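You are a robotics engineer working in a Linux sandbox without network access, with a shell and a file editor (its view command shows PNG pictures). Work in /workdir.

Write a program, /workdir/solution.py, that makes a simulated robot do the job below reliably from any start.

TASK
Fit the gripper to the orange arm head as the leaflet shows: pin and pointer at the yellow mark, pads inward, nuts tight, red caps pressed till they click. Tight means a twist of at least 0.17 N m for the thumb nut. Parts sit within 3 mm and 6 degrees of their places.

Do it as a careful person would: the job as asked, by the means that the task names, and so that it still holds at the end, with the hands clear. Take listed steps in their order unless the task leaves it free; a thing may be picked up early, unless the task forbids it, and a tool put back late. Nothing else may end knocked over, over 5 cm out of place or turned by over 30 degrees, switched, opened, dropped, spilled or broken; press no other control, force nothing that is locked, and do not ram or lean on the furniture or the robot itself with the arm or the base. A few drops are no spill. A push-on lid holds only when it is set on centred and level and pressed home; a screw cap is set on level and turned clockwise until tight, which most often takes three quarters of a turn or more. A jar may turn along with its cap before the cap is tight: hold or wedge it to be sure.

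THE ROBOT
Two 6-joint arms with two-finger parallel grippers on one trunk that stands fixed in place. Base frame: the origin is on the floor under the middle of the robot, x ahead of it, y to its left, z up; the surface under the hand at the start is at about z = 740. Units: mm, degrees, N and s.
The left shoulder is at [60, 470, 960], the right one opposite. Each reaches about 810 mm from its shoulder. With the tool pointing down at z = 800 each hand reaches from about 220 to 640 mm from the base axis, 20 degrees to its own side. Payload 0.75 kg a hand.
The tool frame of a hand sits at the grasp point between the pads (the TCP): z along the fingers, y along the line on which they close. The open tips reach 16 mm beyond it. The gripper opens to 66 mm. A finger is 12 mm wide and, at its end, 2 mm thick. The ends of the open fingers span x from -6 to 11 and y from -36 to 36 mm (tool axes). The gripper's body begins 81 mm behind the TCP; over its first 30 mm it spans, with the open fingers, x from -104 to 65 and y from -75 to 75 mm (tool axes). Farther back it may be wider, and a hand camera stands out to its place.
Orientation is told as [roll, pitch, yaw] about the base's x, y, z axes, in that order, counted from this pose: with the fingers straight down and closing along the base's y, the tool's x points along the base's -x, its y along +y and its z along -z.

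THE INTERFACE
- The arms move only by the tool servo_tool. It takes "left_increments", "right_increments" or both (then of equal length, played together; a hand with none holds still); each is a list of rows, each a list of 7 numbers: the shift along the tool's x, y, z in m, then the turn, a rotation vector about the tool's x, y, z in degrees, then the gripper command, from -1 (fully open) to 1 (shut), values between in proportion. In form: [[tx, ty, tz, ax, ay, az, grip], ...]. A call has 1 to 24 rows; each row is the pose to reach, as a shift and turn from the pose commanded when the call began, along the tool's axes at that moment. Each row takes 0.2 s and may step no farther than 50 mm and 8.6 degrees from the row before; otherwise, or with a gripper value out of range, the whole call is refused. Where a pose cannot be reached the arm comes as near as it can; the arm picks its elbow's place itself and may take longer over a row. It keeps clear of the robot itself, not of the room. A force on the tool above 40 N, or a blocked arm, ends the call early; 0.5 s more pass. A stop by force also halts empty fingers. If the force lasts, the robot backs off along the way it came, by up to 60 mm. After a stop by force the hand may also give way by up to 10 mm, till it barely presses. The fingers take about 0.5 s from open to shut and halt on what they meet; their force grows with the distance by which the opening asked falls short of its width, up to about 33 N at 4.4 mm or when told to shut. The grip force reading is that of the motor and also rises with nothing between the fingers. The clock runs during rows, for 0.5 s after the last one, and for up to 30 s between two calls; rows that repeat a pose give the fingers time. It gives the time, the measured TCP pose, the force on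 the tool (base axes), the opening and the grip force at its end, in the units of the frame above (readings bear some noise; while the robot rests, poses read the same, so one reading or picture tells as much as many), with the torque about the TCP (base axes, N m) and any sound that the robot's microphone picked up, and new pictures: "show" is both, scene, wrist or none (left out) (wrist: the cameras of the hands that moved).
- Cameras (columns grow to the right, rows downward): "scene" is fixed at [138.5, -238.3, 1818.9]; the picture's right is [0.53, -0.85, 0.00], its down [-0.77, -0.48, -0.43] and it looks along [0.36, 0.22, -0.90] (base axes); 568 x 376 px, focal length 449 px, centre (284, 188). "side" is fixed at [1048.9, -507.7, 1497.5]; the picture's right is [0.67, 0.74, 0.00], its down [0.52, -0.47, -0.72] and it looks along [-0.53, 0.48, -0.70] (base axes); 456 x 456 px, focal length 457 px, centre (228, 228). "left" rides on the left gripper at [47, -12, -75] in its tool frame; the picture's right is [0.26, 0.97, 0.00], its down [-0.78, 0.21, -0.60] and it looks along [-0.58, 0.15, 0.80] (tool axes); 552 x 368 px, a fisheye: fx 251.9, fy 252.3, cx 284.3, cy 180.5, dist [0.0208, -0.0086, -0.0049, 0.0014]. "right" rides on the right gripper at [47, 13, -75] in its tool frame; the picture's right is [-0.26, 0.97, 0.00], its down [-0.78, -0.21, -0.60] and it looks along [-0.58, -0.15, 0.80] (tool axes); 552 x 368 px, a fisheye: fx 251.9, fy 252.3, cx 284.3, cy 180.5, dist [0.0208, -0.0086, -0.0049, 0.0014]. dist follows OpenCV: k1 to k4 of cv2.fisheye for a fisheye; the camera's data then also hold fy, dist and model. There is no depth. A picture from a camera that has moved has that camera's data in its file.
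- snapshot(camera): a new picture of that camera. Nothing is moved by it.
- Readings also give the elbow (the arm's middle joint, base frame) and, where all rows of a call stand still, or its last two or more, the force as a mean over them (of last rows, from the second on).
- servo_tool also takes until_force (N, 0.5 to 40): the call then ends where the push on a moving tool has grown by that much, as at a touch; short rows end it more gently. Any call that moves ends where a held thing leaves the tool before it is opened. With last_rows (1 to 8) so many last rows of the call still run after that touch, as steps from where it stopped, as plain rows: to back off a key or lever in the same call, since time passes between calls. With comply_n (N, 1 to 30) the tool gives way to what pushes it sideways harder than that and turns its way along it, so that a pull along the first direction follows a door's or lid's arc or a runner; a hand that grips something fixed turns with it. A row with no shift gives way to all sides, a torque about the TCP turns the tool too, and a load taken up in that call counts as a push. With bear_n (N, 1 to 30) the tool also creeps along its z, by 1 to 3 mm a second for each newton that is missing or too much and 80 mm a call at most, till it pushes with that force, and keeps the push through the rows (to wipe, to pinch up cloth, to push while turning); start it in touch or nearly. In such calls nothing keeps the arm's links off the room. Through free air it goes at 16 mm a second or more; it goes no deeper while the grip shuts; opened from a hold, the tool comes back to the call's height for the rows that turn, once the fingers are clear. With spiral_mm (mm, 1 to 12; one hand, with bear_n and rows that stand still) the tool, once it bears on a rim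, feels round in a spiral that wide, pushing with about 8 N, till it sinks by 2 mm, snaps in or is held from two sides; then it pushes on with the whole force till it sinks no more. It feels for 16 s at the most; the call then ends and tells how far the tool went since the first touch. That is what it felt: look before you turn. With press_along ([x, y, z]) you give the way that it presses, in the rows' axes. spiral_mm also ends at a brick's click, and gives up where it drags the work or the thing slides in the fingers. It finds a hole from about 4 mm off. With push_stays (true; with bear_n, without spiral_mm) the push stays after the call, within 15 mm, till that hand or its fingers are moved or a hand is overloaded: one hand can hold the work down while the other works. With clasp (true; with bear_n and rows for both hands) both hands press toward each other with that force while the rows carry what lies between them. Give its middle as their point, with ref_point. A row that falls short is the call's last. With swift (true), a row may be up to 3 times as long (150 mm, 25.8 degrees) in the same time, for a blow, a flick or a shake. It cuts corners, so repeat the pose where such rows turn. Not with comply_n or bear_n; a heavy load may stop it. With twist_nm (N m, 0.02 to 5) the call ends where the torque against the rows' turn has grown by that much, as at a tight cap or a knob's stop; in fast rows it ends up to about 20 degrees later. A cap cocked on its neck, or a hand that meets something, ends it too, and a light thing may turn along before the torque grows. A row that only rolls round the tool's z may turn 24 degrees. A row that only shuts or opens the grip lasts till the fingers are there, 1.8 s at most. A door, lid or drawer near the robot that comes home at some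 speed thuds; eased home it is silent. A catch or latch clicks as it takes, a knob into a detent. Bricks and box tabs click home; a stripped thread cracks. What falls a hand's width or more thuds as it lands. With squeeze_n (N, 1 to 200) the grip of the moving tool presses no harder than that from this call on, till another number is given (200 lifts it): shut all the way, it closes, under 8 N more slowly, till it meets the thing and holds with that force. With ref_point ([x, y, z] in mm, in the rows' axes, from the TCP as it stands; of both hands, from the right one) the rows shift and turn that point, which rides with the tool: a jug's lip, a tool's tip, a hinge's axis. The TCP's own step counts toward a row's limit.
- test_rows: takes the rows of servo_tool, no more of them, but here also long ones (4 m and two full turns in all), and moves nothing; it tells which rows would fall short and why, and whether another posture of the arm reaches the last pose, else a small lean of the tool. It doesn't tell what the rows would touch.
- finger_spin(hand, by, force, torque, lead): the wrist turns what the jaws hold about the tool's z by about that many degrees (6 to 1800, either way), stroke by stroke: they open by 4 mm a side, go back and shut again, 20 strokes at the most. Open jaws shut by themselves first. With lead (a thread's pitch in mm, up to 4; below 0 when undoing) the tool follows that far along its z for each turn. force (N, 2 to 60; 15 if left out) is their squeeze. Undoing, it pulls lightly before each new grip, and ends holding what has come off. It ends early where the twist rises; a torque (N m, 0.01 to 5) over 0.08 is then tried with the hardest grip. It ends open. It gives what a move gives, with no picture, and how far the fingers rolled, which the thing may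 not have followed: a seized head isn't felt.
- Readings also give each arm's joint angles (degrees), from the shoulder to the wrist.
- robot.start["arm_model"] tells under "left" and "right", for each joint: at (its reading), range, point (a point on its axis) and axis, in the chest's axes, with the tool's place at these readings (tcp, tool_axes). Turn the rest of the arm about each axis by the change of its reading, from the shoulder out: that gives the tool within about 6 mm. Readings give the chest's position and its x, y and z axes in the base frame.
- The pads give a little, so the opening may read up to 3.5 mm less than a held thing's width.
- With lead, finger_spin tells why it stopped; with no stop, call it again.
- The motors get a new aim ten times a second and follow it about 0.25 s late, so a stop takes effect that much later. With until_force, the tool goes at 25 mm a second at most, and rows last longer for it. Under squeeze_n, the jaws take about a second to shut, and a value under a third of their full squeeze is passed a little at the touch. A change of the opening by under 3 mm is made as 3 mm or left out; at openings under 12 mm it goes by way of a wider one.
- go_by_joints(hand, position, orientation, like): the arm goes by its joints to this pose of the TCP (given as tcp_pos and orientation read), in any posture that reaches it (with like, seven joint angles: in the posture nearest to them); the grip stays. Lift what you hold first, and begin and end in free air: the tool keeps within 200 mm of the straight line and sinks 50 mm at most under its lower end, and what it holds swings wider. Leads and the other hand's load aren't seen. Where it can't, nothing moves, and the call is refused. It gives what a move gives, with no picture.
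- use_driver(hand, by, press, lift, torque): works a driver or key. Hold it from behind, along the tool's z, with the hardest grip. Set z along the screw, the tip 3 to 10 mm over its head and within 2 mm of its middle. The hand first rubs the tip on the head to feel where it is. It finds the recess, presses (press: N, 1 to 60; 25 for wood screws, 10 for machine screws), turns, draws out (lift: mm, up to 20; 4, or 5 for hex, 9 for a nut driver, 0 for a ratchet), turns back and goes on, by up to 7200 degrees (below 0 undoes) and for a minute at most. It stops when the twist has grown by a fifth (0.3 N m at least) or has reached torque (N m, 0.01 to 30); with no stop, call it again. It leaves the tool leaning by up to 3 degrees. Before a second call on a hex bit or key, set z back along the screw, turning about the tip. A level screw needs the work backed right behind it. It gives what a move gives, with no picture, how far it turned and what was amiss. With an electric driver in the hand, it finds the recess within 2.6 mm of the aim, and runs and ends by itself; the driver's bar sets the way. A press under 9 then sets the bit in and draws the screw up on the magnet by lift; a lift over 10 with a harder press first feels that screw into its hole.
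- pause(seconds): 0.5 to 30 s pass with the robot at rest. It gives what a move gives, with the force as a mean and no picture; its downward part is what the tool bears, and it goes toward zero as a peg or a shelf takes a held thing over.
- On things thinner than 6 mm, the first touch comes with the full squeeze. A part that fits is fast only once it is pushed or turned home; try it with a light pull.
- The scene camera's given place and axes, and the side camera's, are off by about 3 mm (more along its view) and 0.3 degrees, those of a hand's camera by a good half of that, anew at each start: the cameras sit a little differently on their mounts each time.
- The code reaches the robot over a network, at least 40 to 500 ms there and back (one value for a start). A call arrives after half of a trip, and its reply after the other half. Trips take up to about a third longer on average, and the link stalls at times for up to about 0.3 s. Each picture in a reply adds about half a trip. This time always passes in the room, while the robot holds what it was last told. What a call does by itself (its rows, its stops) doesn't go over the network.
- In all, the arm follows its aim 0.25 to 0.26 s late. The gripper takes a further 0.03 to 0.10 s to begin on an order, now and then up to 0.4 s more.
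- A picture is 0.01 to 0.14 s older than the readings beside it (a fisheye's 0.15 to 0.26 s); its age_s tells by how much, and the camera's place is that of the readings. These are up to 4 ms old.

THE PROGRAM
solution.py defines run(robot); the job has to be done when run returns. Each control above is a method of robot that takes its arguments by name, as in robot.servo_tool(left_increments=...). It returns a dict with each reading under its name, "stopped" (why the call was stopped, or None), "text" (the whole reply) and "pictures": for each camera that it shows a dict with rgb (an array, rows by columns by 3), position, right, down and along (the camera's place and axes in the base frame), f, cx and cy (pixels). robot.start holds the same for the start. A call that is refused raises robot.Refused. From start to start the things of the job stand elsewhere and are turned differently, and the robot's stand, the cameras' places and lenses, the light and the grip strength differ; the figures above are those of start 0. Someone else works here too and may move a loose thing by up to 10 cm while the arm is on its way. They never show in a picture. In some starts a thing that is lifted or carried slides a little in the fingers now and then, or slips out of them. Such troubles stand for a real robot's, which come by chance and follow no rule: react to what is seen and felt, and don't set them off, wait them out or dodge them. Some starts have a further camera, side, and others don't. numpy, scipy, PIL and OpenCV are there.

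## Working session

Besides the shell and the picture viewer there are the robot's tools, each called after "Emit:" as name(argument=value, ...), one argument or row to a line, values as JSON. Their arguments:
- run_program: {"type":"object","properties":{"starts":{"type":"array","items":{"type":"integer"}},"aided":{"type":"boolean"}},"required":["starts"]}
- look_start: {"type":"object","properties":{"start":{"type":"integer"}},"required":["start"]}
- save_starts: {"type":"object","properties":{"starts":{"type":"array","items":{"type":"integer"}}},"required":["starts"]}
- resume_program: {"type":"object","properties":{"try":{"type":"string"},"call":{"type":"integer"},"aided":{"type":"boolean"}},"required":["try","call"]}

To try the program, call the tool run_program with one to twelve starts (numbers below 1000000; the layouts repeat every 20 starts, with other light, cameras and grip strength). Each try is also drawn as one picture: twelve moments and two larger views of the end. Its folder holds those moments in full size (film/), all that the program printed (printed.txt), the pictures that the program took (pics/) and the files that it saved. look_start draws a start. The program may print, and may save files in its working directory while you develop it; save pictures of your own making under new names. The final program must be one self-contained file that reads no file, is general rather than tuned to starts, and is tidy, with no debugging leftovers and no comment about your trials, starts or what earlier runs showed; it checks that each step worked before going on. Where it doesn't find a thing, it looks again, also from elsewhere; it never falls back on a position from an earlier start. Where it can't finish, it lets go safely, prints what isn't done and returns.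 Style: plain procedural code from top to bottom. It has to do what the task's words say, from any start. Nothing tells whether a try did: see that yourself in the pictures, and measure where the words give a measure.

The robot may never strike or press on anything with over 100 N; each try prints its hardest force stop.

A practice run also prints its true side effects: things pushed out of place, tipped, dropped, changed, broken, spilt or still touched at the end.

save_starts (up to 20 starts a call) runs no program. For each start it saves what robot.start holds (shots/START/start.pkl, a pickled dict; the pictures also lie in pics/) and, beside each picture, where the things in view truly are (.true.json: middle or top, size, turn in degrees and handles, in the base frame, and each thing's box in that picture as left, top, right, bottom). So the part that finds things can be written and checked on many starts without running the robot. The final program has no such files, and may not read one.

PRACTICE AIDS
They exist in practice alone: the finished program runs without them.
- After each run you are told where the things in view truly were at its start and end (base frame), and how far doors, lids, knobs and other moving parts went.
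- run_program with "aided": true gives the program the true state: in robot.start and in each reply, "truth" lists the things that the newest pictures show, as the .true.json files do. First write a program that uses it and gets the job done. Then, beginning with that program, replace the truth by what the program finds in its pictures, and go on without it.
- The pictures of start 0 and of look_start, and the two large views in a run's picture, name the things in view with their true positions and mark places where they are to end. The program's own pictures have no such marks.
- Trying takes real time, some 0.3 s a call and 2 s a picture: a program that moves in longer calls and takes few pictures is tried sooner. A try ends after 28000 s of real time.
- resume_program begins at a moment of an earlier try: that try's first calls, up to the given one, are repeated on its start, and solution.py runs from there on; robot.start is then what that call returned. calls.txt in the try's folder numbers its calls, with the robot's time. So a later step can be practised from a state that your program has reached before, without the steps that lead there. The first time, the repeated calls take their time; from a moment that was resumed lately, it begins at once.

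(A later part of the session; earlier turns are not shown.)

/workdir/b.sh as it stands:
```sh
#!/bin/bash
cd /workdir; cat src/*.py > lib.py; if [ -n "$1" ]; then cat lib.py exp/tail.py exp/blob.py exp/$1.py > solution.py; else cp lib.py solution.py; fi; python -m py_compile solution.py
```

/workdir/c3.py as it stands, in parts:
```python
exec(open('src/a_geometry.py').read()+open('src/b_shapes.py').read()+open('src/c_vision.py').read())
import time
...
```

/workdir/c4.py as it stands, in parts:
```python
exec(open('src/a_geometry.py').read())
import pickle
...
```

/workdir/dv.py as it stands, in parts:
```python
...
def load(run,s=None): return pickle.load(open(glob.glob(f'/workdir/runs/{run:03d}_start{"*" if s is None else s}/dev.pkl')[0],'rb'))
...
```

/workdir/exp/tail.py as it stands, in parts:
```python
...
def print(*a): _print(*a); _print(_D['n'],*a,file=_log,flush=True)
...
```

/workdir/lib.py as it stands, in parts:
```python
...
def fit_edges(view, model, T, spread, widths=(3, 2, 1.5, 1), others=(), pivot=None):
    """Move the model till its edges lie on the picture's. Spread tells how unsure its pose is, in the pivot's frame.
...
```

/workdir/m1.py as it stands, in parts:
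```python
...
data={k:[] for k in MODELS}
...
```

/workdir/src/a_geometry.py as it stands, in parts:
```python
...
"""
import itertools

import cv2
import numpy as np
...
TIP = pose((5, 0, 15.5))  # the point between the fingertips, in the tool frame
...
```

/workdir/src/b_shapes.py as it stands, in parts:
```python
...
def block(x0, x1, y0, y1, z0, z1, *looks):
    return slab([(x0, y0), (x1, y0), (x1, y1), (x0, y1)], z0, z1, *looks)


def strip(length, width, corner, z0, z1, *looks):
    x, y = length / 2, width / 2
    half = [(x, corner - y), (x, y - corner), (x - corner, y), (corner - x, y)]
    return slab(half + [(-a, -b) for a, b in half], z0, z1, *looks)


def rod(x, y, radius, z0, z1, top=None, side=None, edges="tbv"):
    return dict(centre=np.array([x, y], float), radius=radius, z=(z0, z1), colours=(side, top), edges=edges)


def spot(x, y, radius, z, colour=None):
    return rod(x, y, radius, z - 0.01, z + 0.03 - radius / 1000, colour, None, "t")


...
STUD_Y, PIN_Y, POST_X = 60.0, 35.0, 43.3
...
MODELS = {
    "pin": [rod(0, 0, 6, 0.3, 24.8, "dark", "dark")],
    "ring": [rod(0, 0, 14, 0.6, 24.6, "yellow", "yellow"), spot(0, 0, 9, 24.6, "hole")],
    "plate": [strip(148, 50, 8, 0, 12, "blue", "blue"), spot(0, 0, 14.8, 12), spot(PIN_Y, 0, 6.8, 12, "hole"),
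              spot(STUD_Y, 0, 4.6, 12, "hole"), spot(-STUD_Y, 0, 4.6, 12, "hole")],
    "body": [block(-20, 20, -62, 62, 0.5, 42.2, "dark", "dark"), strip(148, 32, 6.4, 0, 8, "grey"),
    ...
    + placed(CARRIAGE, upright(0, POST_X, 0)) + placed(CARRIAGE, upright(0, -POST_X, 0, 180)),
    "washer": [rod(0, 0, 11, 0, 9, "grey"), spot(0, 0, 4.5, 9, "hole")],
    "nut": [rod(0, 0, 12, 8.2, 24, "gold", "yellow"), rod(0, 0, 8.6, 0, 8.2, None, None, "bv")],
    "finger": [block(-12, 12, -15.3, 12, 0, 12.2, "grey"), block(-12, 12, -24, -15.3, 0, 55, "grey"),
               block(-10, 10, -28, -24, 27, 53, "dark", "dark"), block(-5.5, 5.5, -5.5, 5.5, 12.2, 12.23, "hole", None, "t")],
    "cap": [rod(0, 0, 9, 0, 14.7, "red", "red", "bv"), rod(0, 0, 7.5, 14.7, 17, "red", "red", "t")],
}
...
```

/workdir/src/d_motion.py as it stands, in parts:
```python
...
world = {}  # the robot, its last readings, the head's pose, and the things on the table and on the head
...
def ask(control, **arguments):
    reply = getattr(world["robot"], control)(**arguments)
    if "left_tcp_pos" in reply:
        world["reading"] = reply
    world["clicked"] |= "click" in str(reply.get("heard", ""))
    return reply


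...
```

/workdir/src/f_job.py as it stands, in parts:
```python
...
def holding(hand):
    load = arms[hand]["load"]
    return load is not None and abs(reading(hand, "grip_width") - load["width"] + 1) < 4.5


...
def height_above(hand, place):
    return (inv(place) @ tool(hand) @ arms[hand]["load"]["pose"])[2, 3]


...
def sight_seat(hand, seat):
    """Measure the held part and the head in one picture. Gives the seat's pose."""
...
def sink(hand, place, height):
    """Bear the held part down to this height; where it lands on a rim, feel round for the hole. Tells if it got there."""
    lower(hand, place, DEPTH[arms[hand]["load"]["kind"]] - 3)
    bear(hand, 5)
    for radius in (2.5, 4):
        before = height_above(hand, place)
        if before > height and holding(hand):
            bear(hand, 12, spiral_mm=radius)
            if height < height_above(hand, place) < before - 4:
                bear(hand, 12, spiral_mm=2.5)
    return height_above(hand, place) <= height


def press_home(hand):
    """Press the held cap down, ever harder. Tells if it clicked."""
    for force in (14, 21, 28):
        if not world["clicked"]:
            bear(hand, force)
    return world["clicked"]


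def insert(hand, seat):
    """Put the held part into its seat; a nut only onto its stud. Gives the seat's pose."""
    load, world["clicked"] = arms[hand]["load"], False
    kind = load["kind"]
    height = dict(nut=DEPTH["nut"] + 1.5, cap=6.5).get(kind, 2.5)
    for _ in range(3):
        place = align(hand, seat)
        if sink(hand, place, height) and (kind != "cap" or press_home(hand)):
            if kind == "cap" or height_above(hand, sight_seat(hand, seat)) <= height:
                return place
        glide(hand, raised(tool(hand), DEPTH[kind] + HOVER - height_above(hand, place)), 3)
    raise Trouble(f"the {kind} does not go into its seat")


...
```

```bash
cd /workdir && cat m1.py; cat m1a.txt m1b.txt | cut -c1-250; cat p2.py; cat p1.py; cat o1.py; ls runs exp; cat shots/0/pics/*scene.true.json | head -c 3500
```

```text
from dv import *
def kind_of(m):
    for k,M in MODELS.items():
        if len(m)==len(M) and abs(m[0]['radius']-M[0]['radius'])<1 and abs(m[0]['z'][1]-M[0]['z'][1])<1: return k
    return 'body' if len(m)==12 else None
data={k:[] for k in MODELS}
for run,s in ((9,0),(12,0),(13,0),(14,0),(16,0)):
    D=load(run,s); prior=None; lastk=None; lastv=-9
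    for name,vid,a,k,r in D['fits']:
        if 'pivot' in k:
            kind=kind_of(a[0]); v=getview(D,vid)
            if kind!=lastk or vid>lastv+1: prior=inv(v['tool'])@a[1]
            if kind!=lastk or vid>lastv+1 or len(data[kind])<6: data[kind].append((v,v['tool']@pose((0,-.8,0))@prior))
            lastk,lastv=kind,vid
D=load(19,0)
for i in (2,3,8,9,12,13,18,22,23):
    v=vstate(D,i); L=arms[v['cam']]['load']; data[L['kind']].append((v,v['tool']@L['pose']))
print({k:len(v) for k,v in data.items()})
B={'cap':(lambda r,zs,rt,zt,z0:[rod(0,0,r,z0,zs,'red','red','bv'),rod(0,0,rt,zs,zt,'red','red','t')],[9,14.7,6.5,17,0]),
'pin':(lambda r,z0,z1:[rod(0,0,r,z0,z1,'dark','dark')],[6,.3,24.8]),
'ring':(lambda r,z0,z1,ri:[rod(0,0,r,z0,z1,'yellow','yellow'),spot(0,0,ri,z1)],[14,.6,24.6,9]),
'washer':(lambda r,z1,ri:[rod(0,0,r,0,z1,'grey'),spot(0,0,ri,z1)],[11,9,4.5]),
'nut':(lambda r,z0,z1,rn:[rod(0,0,r,z0,z1,'gold','yellow'),rod(0,0,rn,0,z0,None,None,'bv')],[12,8.2,24,8.6]),
'plate':(lambda l,w,c,h,r0,r1,r2:[strip(l,w,c,0,h),spot(0,0,r0,h),spot(35,0,r1,h),spot(60,0,r2,h),spot(-60,0,r2,h)],[148,50,8,12,14.8,6.8,4.6]),
'finger':(lambda w,yi,yo,hb,yb,H,pw,py,p0,p1,q:[block(-w,w,yi,yo,0,hb),block(-w,w,yb,yi,0,H),block(-pw,pw,py,yb,p0,p1),block(-q,q,-q,q,hb,hb+.03,None,None,'t')],[12,-15.3,12,12.2,-24,55,10,-28,27,53,5.5]),
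}
def ev(m,kind): return [fit_edges(v,m,T,(1,1,1,.2,.2,.3),(4,3,2,1.5,1,1),pivot=v['tool']@TIP)[0] for v,T in data[kind]]
for kind in sys.argv[1:]:
    f,x=B[kind]; x=np.array(x,float); e=ev(f(*x),kind); best=np.mean(e); print(kind,np.round(e,2))
    for step in (.5,.25,.25):
        for i in range(len(x)):
            for sg in (1,-1):
                while True:
                    y=x.copy(); y[i]+=sg*step; c=np.mean(ev(f(*y),kind))
                    if c>best+.004: best,x=c,y
                    else: break
    print('  ->',x,np.round(ev(f(*x),kind),2))
if len(sys.argv)==1:
    X={'pin':[6,1.3,24.3],'ring':[14.25,1.6,24.6,9],'washer':[10.25,9.25,4.5],'nut':[12,10.45,24.5,8.6],'plate':[147.25,50,8,12,15.3,7.55,5.35],'finger':B['finger'][1]}
    ims=[]
    for k,i in (('pin',0),('ring',2),('washer',0),('washer',3),('nut',0),('plate',0),('body',0),('body',3),('finger',2)):
        m=B[k][0](*X[k]) if k in X else MODELS[k]; v,T=data[k][i]; T2=fit_edges(v,m,T,(1,1,1,.2,.2,.3),(4,3,2,1.5,1,1),pivot=v['tool']@TIP)[1]
        ims.append(overlay(v,[(m,T2)],460,12,k+str(twist(inv(v['tool']@TIP)@T2@inv(T)@v['tool']@TIP)[:3].round(1))))
    ims=[cv2.copyMakeBorder(im,0,460-im.shape[0],0,460-im.shape[1],0) for im in ims]
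    cv2.imwrite('view/a.png',np.vstack([np.hstack(ims[i:i+3]) for i in range(0,len(ims),3)]))
{'pin': 4, 'ring': 5, 'plate': 6, 'body': 4, 'washer': 5, 'nut': 2, 'finger': 11, 'cap': 5}
cap [0.66 0.62 0.75 0.87 0.79]
  -> [ 8.75 14.45  6.   16.75  0.  ] [0.99 0.99 0.99 0.88 0.8 ]
pin [0.6  0.8  0.76 0.7 ]
  -> [ 6.   1.3 24.3] [0.85 0.8  0.83 0.84]
ring [0.85 0.9  0.6  0.72 0.7 ]
  -> [14.25  1.6  24.6   9.  ] [0.9  0.91 0.84 0.84 0.85]
washer [0.6  0.61 0.61 0.65 0.67]
  -> [10.25  9.25  4.5 ] [0.84 0.81 0.71 0.79 0.73]
nut [0.75 0.73]
  -> [12.   10.45 24.5   8.6 ] [0.83 0.88]
{'pin': 4, 'ring': 5, 'plate': 6, 'body': 4, 'washer': 5, 'nut': 2, 'finger': 11, 'cap': 5}
plate [0.87 0.88 0.86 0.88 0.87 0.75]
  -> [147.25  50.     8.    12.    15.3    7.55   5.35] [0.92 0.97 0.98 0.98 0.97 0.77]
finger [0.73 0.74 0.69 0.89 0.89 0.76 0.76 0.65 0.73 0.87 0.88]
  -> [ 12.   -15.3   12.    11.95 -24.    54.5   10.   -28.    27.    53.     5.5 ] [0.78 0.76 0.72 0.86 0.87 0.79 0.79 0.67 0.76 0.86 0.86]
from dv import *
D=load(13,0); state(D); far=np.full(MAP_X.shape,999.,np.float32); world['walls']=[(820,far)]; world['loose']=[]
for xy in [(490,20),(440,70),(490,-30),(490,120),(490,70),(540,-30),(540,-80)]:
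    world['head']=upright(*xy,840); world['fitted']=STEPS[:10]; so=obstacles(); print(xy)
    for g in grasps('cap'):
        if g['lean']<50: continue
        sh=[np.concatenate(b) for b in zip(hand_points(g['free']),hand_points(g['width']-2))]
        out=[]
        for h in HANDS:
            c,T=best_stand(h,'cap',g,world['head']@STEPS[10][1],16,sh,so)
            out.append('%s %.1f'%(h,c)+(' yaw %.0f cl %.1f q%s'%(np.degrees(np.arctan2(T[1,2],T[0,2])),clearance(T,sh,so),backward(h,T).round()) if T is not None else ''))
        print('  ',g['lean'],*out)
from dv import *
from dev import truth
heads=pickle.load(open('heads.pkl','rb'))
D=load(8,21); state(D); world['walls']=[]
far=np.full(MAP_X.shape,999.,np.float32); world['walls']=[(820,far)]
def dbg(p,seat):
    k=p['kind']; so=obstacles(p); f=lambda T,r,w,h:min(best_stand(h,k,g,T,r,hand_points(min(66,g['width']+w)),so)[0] for g in grasps(k))
    bl=[(q['kind'],q['pose'][:2,3].round()) for q in world['loose'] if q is not p and norm(q['pose'][:2,3]-p['pose'][:2,3])<130]
    return str(bl)+'\n   [%s yaw%.0f take %.1f %.1f fit %.1f %.1f spots %d]\n'%(p['pose'][:2,3].round(),yaw_of(p['pose']),*[f(p['pose'],40,16,h) for h in HANDS],*[f(world['head']@seat,DEPTH[k]+5,7,h) for h in HANDS],len(free_spots(k,so)))
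for s in map(int,sys.argv[1:]):
    h=heads[s]; h=h if np.shape(h)==(4,4) else h[1]
    world['head']=upright(round((h[0,3]-490)/50)*50+490,round((h[1,3]-20)/50)*50+20,840); world['fitted']=[]
    world['loose']=[dict(kind=k,pose=T) for k,T in (tpose(t) for t in truth(s) if t['name'] in NAME)]; out=[]; t0=time.time()
    for kind,seat in STEPS:
        world['detours']=0
        ps=[p for p in world['loose'] if p['kind']==kind]
        if ps:
            p,m=min(((p,plan(p,seat)) for p in ps),key=lambda o:o[1]['cost']); txt=''
            for rep in range(3):
                if not np.isfinite(m['cost']): txt+='NONE'+dbg(p,seat); break
                txt+='%s%d%s:%.1f'%(m['hand'][0],m['grasp']['lean'],'/%d'%m['grasp']['roll'] if m['grasp']['roll'] else '',m['cost'])
                if m['spot'] is None: break
                p['pose']=m['spot']; world['detours']+=1; m=plan(p,seat); txt+='>'
            out.append(kind[:2]+' '+txt); world['loose']=[q for q in world['loose'] if q is not p]
        world['fitted'].append((kind,seat))
    print(s,world['head'][:2,3],' | '.join(out),'%.0fs'%(time.time()-t0))
from dv import *
D=load(int(sys.argv[1]),sys.argv[2]); state(D); ims=[]
for a in sys.argv[3:]:
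    i=int(a.rstrip('hw')); v=vstate(D,i); hand=v['cam']; L=arms[hand]['load']; items=[]
    if L:
        T=fit_edges(v,MODELS[L['kind']],v['tool']@L['pose'],(1,1,1,.2,.2,.3),(4,3,2,1.5,1,1),pivot=v['tool']@TIP)[1]; items.append((MODELS[L['kind']],T))
    if 'h' in a:
        seat=STEPS[len(world['fitted'])][1]; o=placed(MODELS[L['kind']],T) if L else []
        items.append((head_model(),measure_head(v,seat,o),o))
    ims.append(overlay(v,items or [(MODELS['cap'],np.eye(4))],460,999 if 'w' in a else 22,'v%d'%i))
ims=[cv2.copyMakeBorder(im,0,460-im.shape[0],0,460-im.shape[1],0) for im in ims]; ims+=[ims[0]*0]*(-len(ims)%3)
cv2.imwrite('view/a.png',np.vstack([np.hstack(ims[i:i+3]) for i in range(0,len(ims),3)]))
exp:
blob.py
e1.py
e2.py
e3.py
e4.py
full.py
lib0.py
t1.py
t10.py
t2.py
t3.py
t4.py
t5.py
t6.py
t7.py
t8.py
t9.py
tail.py

runs:
002_start9
003_start5
004_start5
005_start5
006_start5
007_start0
007_start10
007_start13
007_start3
008_start21
008_start22
008_start24
008_start26
008_start27
008_start28
008_start29
008_start31
009_start0
010_start0
011_start0
012_start0
013_start0
014_start0
015_start0
016_start0
017_start0
018_start0
019_start0
{"time_s": 0.0, "things": [{"name": "centring ring", "centre": [383.0, 213.0, 752.0], "size": [28.0, 28.0, 25.0], "yaw": -4.0, "tilt": 0, "foot_top_z": [740.0, 765.0], "box": [178, 202, 191, 215]}, {"name": "index pin", "centre": [349.0, 80.0, 752.0], "size": [12.0, 12.0, 25.0], "yaw": 15.0, "tilt": 0, "foot_top_z": [740.0, 765.0], "box": [216, 241, 222, 248]}, {"name": "adaptor plate", "centre": [497.0, 274.0, 746.0], "size": [148.0, 50.0, 12.0], "yaw": 117.0, "tilt": 0, "foot_top_z": [740.0, 752.0], "box": [166, 155, 221, 176]}, {"name": "gripper body", "centre": [695.0, 284.0, 774.0], "size": [160.0, 124.0, 69.0], "yaw": 88.0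, "tilt": 0, "foot_top_z": [740.0, 809.0], "box": [210, 88, 256, 132]}, {"name": "thick washer", "centre": [403.0, -392.0, 744.0], "size": [22.0, 22.0, 9.0], "yaw": 147.0, "tilt": 0, "foot_top_z": [740.0, 749.0], "box": [395, 326, 406, 337]}, {"name": "gripper finger", "centre": [316.0, -68.0, 767.0], "size": [24.0, 40.0, 55.0], "yaw": 42.0, "tilt": 0, "foot_top_z": [740.0, 795.0], "box": [253, 282, 269, 295]}, {"name": "thick washer", "centre": [476.0, -186.0, 744.0], "size": [22.0, 22.0, 9.0], "yaw": 58.0, "tilt": 0, "foot_top_z": [740.0, 749.0], "box": [333, 254, 342, 264]}, {"name": "gripper finger", "centre": [657.0, -334.0, 767.0], "size": [24.0, 40.0, 55.0], "yaw": 176.0, "tilt": 0, "foot_top_z": [740.0, 795.0], "box": [415, 216, 433, 239]}, {"name": "thumb nut", "centre": [532.0, -152.0, 752.0], "size": [24.0, 24.0, 24.0], "yaw": 5.0, "tilt": 0, "foot_top_z": [740.0, 764.0], "box": [332, 227, 342, 238]}, {"name": "lock cap", "centre": [569.0, -275.0, 748.0], "size": [18.0, 18.0, 17.0], "yaw": 131.0, "tilt": 0, "foot_top_z": [740.0, 757.0], "box": [383, 242, 391, 251]}, {"name": "thumb nut", "centre": [484.0, -257.0, 752.0], "size": [24.0, 24.0, 24.0], "yaw": -85.0, "tilt": 0, "foot_top_z": [740.0, 764.0], "box": [360, 264, 371, 276]}, {"name": "lock cap", "centre": [461.0, -388.0, 748.0], "size": [18.0, 18.0, 17.0], "yaw": -167.0, "tilt": 0, "foot_top_z": [740.0, 757.0], "box": [405, 304, 414, 313]}]}
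```

View /workdir/start0/pics/000_side.png

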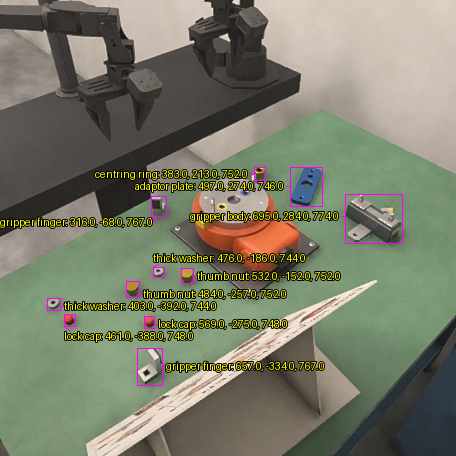

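```bash
cd /workdir && python - <<'E'
import re
p='src/b_shapes.py'; s=open(p).read()
s=s.replace('''    "pin": [rod(0, 0, 6, 0.3, 24.8, "dark", "dark")],
    "ring": [rod(0, 0, 14, 0.6, 24.6, "yellow", "yellow"), spot(0, 0, 9, 24.6, "hole")],
    "plate": [strip(148, 50, 8, 0, 12, "blue", "blue"), spot(0, 0, 14.8, 12), spot(PIN_Y, 0, 6.8, 12, "hole"),
              spot(STUD_Y, 0, 4.6, 12, "hole"), spot(-STUD_Y, 0, 4.6, 12, "hole")],''','''    "pin": [rod(0, 0, 6, 1.3, 23.8, "dark", "dark", "bv"), rod(0, 0, 5.1, 23.8, 25, "dark", "dark", "t")],
    "ring": [rod(0, 0, 14.1, 1.5, 23.8, "yellow", "yellow", "bv"), rod(0, 0, 13.2, 23.8, 25, "yellow", "yellow", "t"),
             spot(0, 0, 9.2, 25, "hole")],
    "plate": [strip(147.6, 50, 8, 0, 12, "blue", "blue"), spot(0, 0, 15.3, 12), spot(PIN_Y, 0, 7.4, 12, "hole"),
              spot(STUD_Y, 0, 5.3, 12, "hole"), spot(-STUD_Y, 0, 5.3, 12, "hole")],''')
s=s.replace('''[rod(0, 0, 11, 0, 9, "grey"), spot(0, 0, 4.5, 9, "hole")]''','''[rod(0, 0, 10.6, 0, 9.1, "grey"), spot(0, 0, 4.5, 9.1, "hole")]''')
s=s.replace('''[rod(0, 0, 12, 8.2, 24, "gold", "yellow"), rod(0, 0, 8.6, 0, 8.2, None, None, "bv")]''','''[rod(0, 0, 12, 10.2, 24.2, "gold", "yellow"), rod(0, 0, 8.6, 0, 10.2, None, None, "bv")]''')
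s=s.replace('''[block(-12, 12, -15.3, 12, 0, 12.2, "grey"), block(-12, 12, -24, -15.3, 0, 55, "grey"),''','''[block(-12, 12, -15.3, 12, 0, 12, "grey"), block(-12, 12, -24, -15.3, 0, 54.8, "grey"),''')
s=s.replace('''block(-5.5, 5.5, -5.5, 5.5, 12.2, 12.23, "hole", None, "t")''','''block(-5.5, 5.5, -5.5, 5.5, 12, 12.03, "hole", None, "t")''')
s=s.replace('''[rod(0, 0, 9, 0, 14.7, "red", "red", "bv"), rod(0, 0, 7.5, 14.7, 17, "red", "red", "t")]''','''[rod(0, 0, 8.9, 0, 14.5, "red", "red", "bv"), rod(0, 0, 6, 14.5, 16.8, "red", "red", "t")]''')
open(p,'w').write(s)
p='src/d_motion.py'; s=open(p).read()
s=s.replace('''    world["clicked"] |= "click" in str(reply.get("heard", ""))
''','''    for sound in re.findall("snap|click|pop", str(reply.get("heard", ""))):
        world["clicked"] = sound != "pop"
''')
open(p,'w').write(s)
p='src/a_geometry.py'; s=open(p).read()
s=s.replace("import itertools\n","import itertools\nimport re\n")
open(p,'w').write(s)
E
./b.sh full; python - <<'E'
import pickle,glob
D=pickle.load(open('/workdir/runs/019_start0/dev.pkl','rb'))
for c in D['calls']:
    if c[2].get('heard'): print(repr(c[2]['heard']), c[1].keys())
E
cat > m2.py <<'E'
exec(open('m1.py').read().split("B={")[0])
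def ev(m,kind): return [fit_edges(v,m,T,(1,1,1,.2,.2,.3),(4,3,2,1.5,1,1),pivot=v['tool']@TIP)[0] for v,T in data[kind]]
for k in MODELS: print(k,np.round(ev(MODELS[k],k),2))
E
python m2.py
```

```text
'snap' dict_keys(['left_increments', 'bear_n', 'press_along', 'spiral_mm'])
'pop' dict_keys(['left_increments'])
'snap' dict_keys(['left_increments', 'bear_n', 'press_along', 'spiral_mm'])
'pop' dict_keys(['left_increments'])
'snap' dict_keys(['left_increments', 'bear_n', 'press_along'])Traceback (most recent call last):
  File "/workdir/m2.py", line 1, in <module>
    exec(open('m1.py').read().split("B={")[0])
    ~~~~^^^^^^^^^^^^^^^^^^^^^^^^^^^^^^^^^^^^^^
  File "<string>", line 13, in <module>
KeyError: None
```

```bash
cd /workdir && sed -i 's/^def kind_of(m):/def kind_of(m):\n    for k,(n,r,z) in dict(pin=(1,6,24.8),ring=(2,14,24.6),washer=(2,11,9),nut=(2,12,24),cap=(2,9,14.7)).items():\n        if abs(m[0]["radius"]-r)<.6 and abs(m[0]["z"][1]-z)<1.2: return k/' m1.py && python m2.py; ls -la --time-style=full-iso runs/008_*/ | head -70; for d in runs/007* runs/008*; do stat -c '%y %n' $d/*.pkl $d/printed.txt | head -2; done
```

```text
{'pin': 4, 'ring': 5, 'plate': 6, 'body': 4, 'washer': 5, 'nut': 2, 'finger': 11, 'cap': 5}
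pin [0.91 0.82 0.96 0.85]
ring [0.78 0.72 0.74 0.74 0.72]
plate [0.91 0.97 0.96 0.96 0.95 0.79]
body [0.73 0.71 0.69 0.72]
washer [0.72 0.76 0.71 0.79 0.71]
nut [0.83 0.86]
finger [0.73 0.76 0.7  0.88 0.87 0.77 0.77 0.65 0.74 0.87 0.87]
cap [1.   0.99 0.99 0.88 0.77]
runs/008_start21/:
total 12000
drwxr-xr-x  4 agent agent     4096 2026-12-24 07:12:57.048781590 +0000 .
drwxr-xr-x 30 agent agent     4096 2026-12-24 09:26:03.617163399 +0000 ..
-rw-r--r--  1 agent agent     1049 1970-01-01 00:00:00.000000000 +0000 calls.txt
-rw-r--r--  1 agent agent 10740694 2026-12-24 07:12:48.624781188 +0000 dev.pkl
drwxr-xr-x  2 agent agent     4096 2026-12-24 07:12:56.980781587 +0000 film
-rw-r--r--  1 agent agent  1472040 1970-01-01 00:00:00.000000000 +0000 film.png
drwxr-xr-x  2 agent agent     4096 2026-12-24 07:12:48.584758934 +0000 pics
-rw-r--r--  1 agent agent      114 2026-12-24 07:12:48.624781188 +0000 printed.txt
-rw-r--r--  1 agent agent    44835 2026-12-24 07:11:13.127288892 +0000 solution.py

runs/008_start22/:
total 11984
drwxr-xr-x  4 agent agent     4096 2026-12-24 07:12:39.576780755 +0000 .
drwxr-xr-x 30 agent agent     4096 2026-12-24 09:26:03.617163399 +0000 ..
-rw-r--r--  1 agent agent     1054 1970-01-01 00:00:00.000000000 +0000 calls.txt
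-rw-r--r--  1 agent agent 10739957 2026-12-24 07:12:30.460780319 +0000 dev.pkl
drwxr-xr-x  2 agent agent     4096 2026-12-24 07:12:39.536780753 +0000 film
-rw-r--r--  1 agent agent  1457009 1970-01-01 00:00:00.000000000 +0000 film.png
drwxr-xr-x  2 agent agent     4096 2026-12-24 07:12:30.343276102 +0000 pics
-rw-r--r--  1 agent agent      114 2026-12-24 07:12:30.460780319 +0000 printed.txt
-rw-r--r--  1 agent agent    44835 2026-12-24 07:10:42.652946392 +0000 solution.py

runs/008_start24/:
total 11908
drwxr-xr-x  4 agent agent     4096 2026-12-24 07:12:29.348780266 +0000 .
drwxr-xr-x 30 agent agent     4096 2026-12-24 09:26:03.617163399 +0000 ..
-rw-r--r--  1 agent agent     1049 1970-01-01 00:00:00.000000000 +0000 calls.txt
-rw-r--r--  1 agent agent 10739834 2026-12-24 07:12:20.164779827 +0000 dev.pkl
drwxr-xr-x  2 agent agent     4096 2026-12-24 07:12:29.196780259 +0000 film
-rw-r--r--  1 agent agent  1377399 1970-01-01 00:00:00.000000000 +0000 film.png
drwxr-xr-x  2 agent agent     4096 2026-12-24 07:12:20.126620498 +0000 pics
-rw-r--r--  1 agent agent      114 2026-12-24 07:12:20.164779827 +0000 printed.txt
-rw-r--r--  1 agent agent    44835 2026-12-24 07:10:40.148636010 +0000 solution.py

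runs/008_start26/:
total 11988
drwxr-xr-x  4 agent agent     4096 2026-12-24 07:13:02.692781860 +0000 .
drwxr-xr-x 30 agent agent     4096 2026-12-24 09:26:03.617163399 +0000 ..
-rw-r--r--  1 agent agent     1049 1970-01-01 00:00:00.000000000 +0000 calls.txt
-rw-r--r--  1 agent agent 10738716 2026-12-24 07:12:54.889252779 +0000 dev.pkl
drwxr-xr-x  2 agent agent     4096 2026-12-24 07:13:02.648781858 +0000 film
-rw-r--r--  1 agent agent  1464179 1970-01-01 00:00:00.000000000 +0000 film.png
drwxr-xr-x  2 agent agent     4096 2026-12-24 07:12:54.860696106 +0000 pics
-rw-r--r--  1 agent agent      114 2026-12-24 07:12:54.892781487 +0000 printed.txt
-rw-r--r--  1 agent agent    44835 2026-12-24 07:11:15.965334851 +0000 solution.py

runs/008_start27/:
total 11872
drwxr-xr-x  4 agent agent     4096 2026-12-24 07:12:54.072781448 +0000 .
drwxr-xr-x 30 agent agent     4096 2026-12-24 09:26:03.617163399 +0000 ..
-rw-r--r--  1 agent agent     1049 1970-01-01 00:00:00.000000000 +0000 calls.txt
-rw-r--r--  1 agent agent 10738635 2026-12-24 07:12:46.268781075 +0000 dev.pkl
drwxr-xr-x  2 agent agent     4096 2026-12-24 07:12:54.032781446 +0000 film
-rw-r--r--  1 agent agent  1344484 1970-01-01 00:00:00.000000000 +0000 film.png
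drwxr-xr-x  2 agent agent     4096 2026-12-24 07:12:46.203226806 +0000 pics
-rw-r--r--  1 agent agent      114 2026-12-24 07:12:46.268781075 +0000 printed.txt
-rw-r--r--  1 agent agent    44835 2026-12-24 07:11:13.865051441 +0000 solution.py

runs/008_start28/:
total 11936
drwxr-xr-x  4 agent agent     4096 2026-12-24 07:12:34.816780528 +0000 .
drwxr-xr-x 30 agent agent     4096 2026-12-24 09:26:03.617163399 +0000 ..
-rw-r--r--  1 agent agent     1049 1970-01-01 00:00:00.000000000 +0000 calls.txt
-rw-r--r--  1 agent agent 10741504 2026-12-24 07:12:25.216780069 +0000 dev.pkl
drwxr-xr-x  2 agent agent     4096 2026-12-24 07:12:34.664780520 +0000 film
-rw-r--r--  1 agent agent  1408344 1970-01-01 00:00:00.000000000 +0000 film.png
drwxr-xr-x  2 agent agent     4096 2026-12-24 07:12:25.147218300 +0000 pics
-rw-r--r--  1 agent agent      113 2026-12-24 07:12:25.216780069 +0000 printed.txt
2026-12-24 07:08:41.588769378 +0000 runs/007_start0/dev.pkl
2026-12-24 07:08:41.588769378 +0000 runs/007_start0/printed.txt
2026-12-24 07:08:41.264769362 +0000 runs/007_start10/dev.pkl
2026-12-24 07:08:41.264769362 +0000 runs/007_start10/printed.txt
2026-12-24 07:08:38.924769251 +0000 runs/007_start13/dev.pkl
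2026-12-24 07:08:38.924769251 +0000 runs/007_start13/printed.txt
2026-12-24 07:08:38.200915314 +0000 runs/007_start3/dev.pkl
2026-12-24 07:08:38.204769216 +0000 runs/007_start3/printed.txt
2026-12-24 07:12:48.624781188 +0000 runs/008_start21/dev.pkl
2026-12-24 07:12:48.624781188 +0000 runs/008_start21/printed.txt
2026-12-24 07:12:30.460780319 +0000 runs/008_start22/dev.pkl
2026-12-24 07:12:30.460780319 +0000 runs/008_start22/printed.txt
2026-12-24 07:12:20.164779827 +0000 runs/008_start24/dev.pkl
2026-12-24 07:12:20.164779827 +0000 runs/008_start24/printed.txt
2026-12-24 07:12:54.889252779 +0000 runs/008_start26/dev.pkl
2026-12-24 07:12:54.892781487 +0000 runs/008_start26/printed.txt
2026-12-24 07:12:46.268781075 +0000 runs/008_start27/dev.pkl
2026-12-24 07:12:46.268781075 +0000 runs/008_start27/printed.txt
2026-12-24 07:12:25.216780069 +0000 runs/008_start28/dev.pkl
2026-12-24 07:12:25.216780069 +0000 runs/008_start28/printed.txt
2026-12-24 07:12:43.676780951 +0000 runs/008_start29/dev.pkl
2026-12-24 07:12:43.676780951 +0000 runs/008_start29/printed.txt
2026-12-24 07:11:43.061153537 +0000 runs/008_start31/dev.pkl
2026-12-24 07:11:43.061153537 +0000 runs/008_start31/printed.txt
```

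```bash
cd /workdir && python - <<'E'
p='src/b_shapes.py'; s=open(p).read()
s=s.replace('''[rod(0, 0, 14.1, 1.5, 23.8, "yellow", "yellow", "bv"), rod(0, 0, 13.2, 23.8, 25, "yellow", "yellow", "t"),
             spot(0, 0, 9.2, 25, "hole")],''','''[rod(0, 0, 14.2, 1.5, 24.6, "yellow", "yellow"), spot(0, 0, 9, 24.6, "hole")],''')
s=s.replace('''rod(0, 0, 10.6, 0, 9.1, "grey"), spot(0, 0, 4.5, 9.1, "hole")''','''rod(0, 0, 10.4, 0, 9.2, "grey"), spot(0, 0, 4.5, 9.2, "hole")''')
open(p,'w').write(s)
p='src/f_job.py'; s=open(p).read()
s=s.replace('''        if sink(hand, place, height) and (kind != "cap" or press_home(hand)):
            if kind == "cap" or height_above(hand, sight_seat(hand, seat)) <= height:
                return place
''','''        down = sink(hand, place, height)
        if kind == "cap":
            if world["clicked"] or down and press_home(hand):
                return place
        elif down and height_above(hand, sight_seat(hand, seat)) <= height:
            return place
''')
s=s.replace('''        if before > height and holding(hand):
            bear''','''        if before > height and holding(hand) and not world["clicked"]:
            bear''')
open(p,'w').write(s)
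E
./b.sh full; cat > m3.py <<'E'
exec(open('m1.py').read().split("B={")[0])
def ev(m,kind): return [fit_edges(v,m,T,(1,1,1,.2,.2,.3),(4,3,2,1.5,1,1),pivot=v['tool']@TIP)[0] for v,T in data[kind]]
for w in (20,20.5,21,21.5,22):
    m=[block(-w, w, -62, 62, 0.5, 42.2, "dark", "dark")]+MODELS['body'][1:]
    print(w,np.round(ev(m,'body'),2))
for k in ('ring','washer'): print(k,np.round(ev(MODELS[k],k),2))
E
python m3.py
```

```text
{'pin': 4, 'ring': 5, 'plate': 6, 'body': 4, 'washer': 5, 'nut': 2, 'finger': 11, 'cap': 5}
20 [0.73 0.71 0.69 0.72]
20.5 [0.71 0.7  0.73 0.65]
21 [0.62 0.65 0.67 0.65]
21.5 [0.65 0.65 0.65 0.65]
22 [0.65 0.64 0.65 0.66]
ring [0.88 0.94 0.8  0.84 0.84]
washer [0.82 0.81 0.71 0.78 0.72]
```

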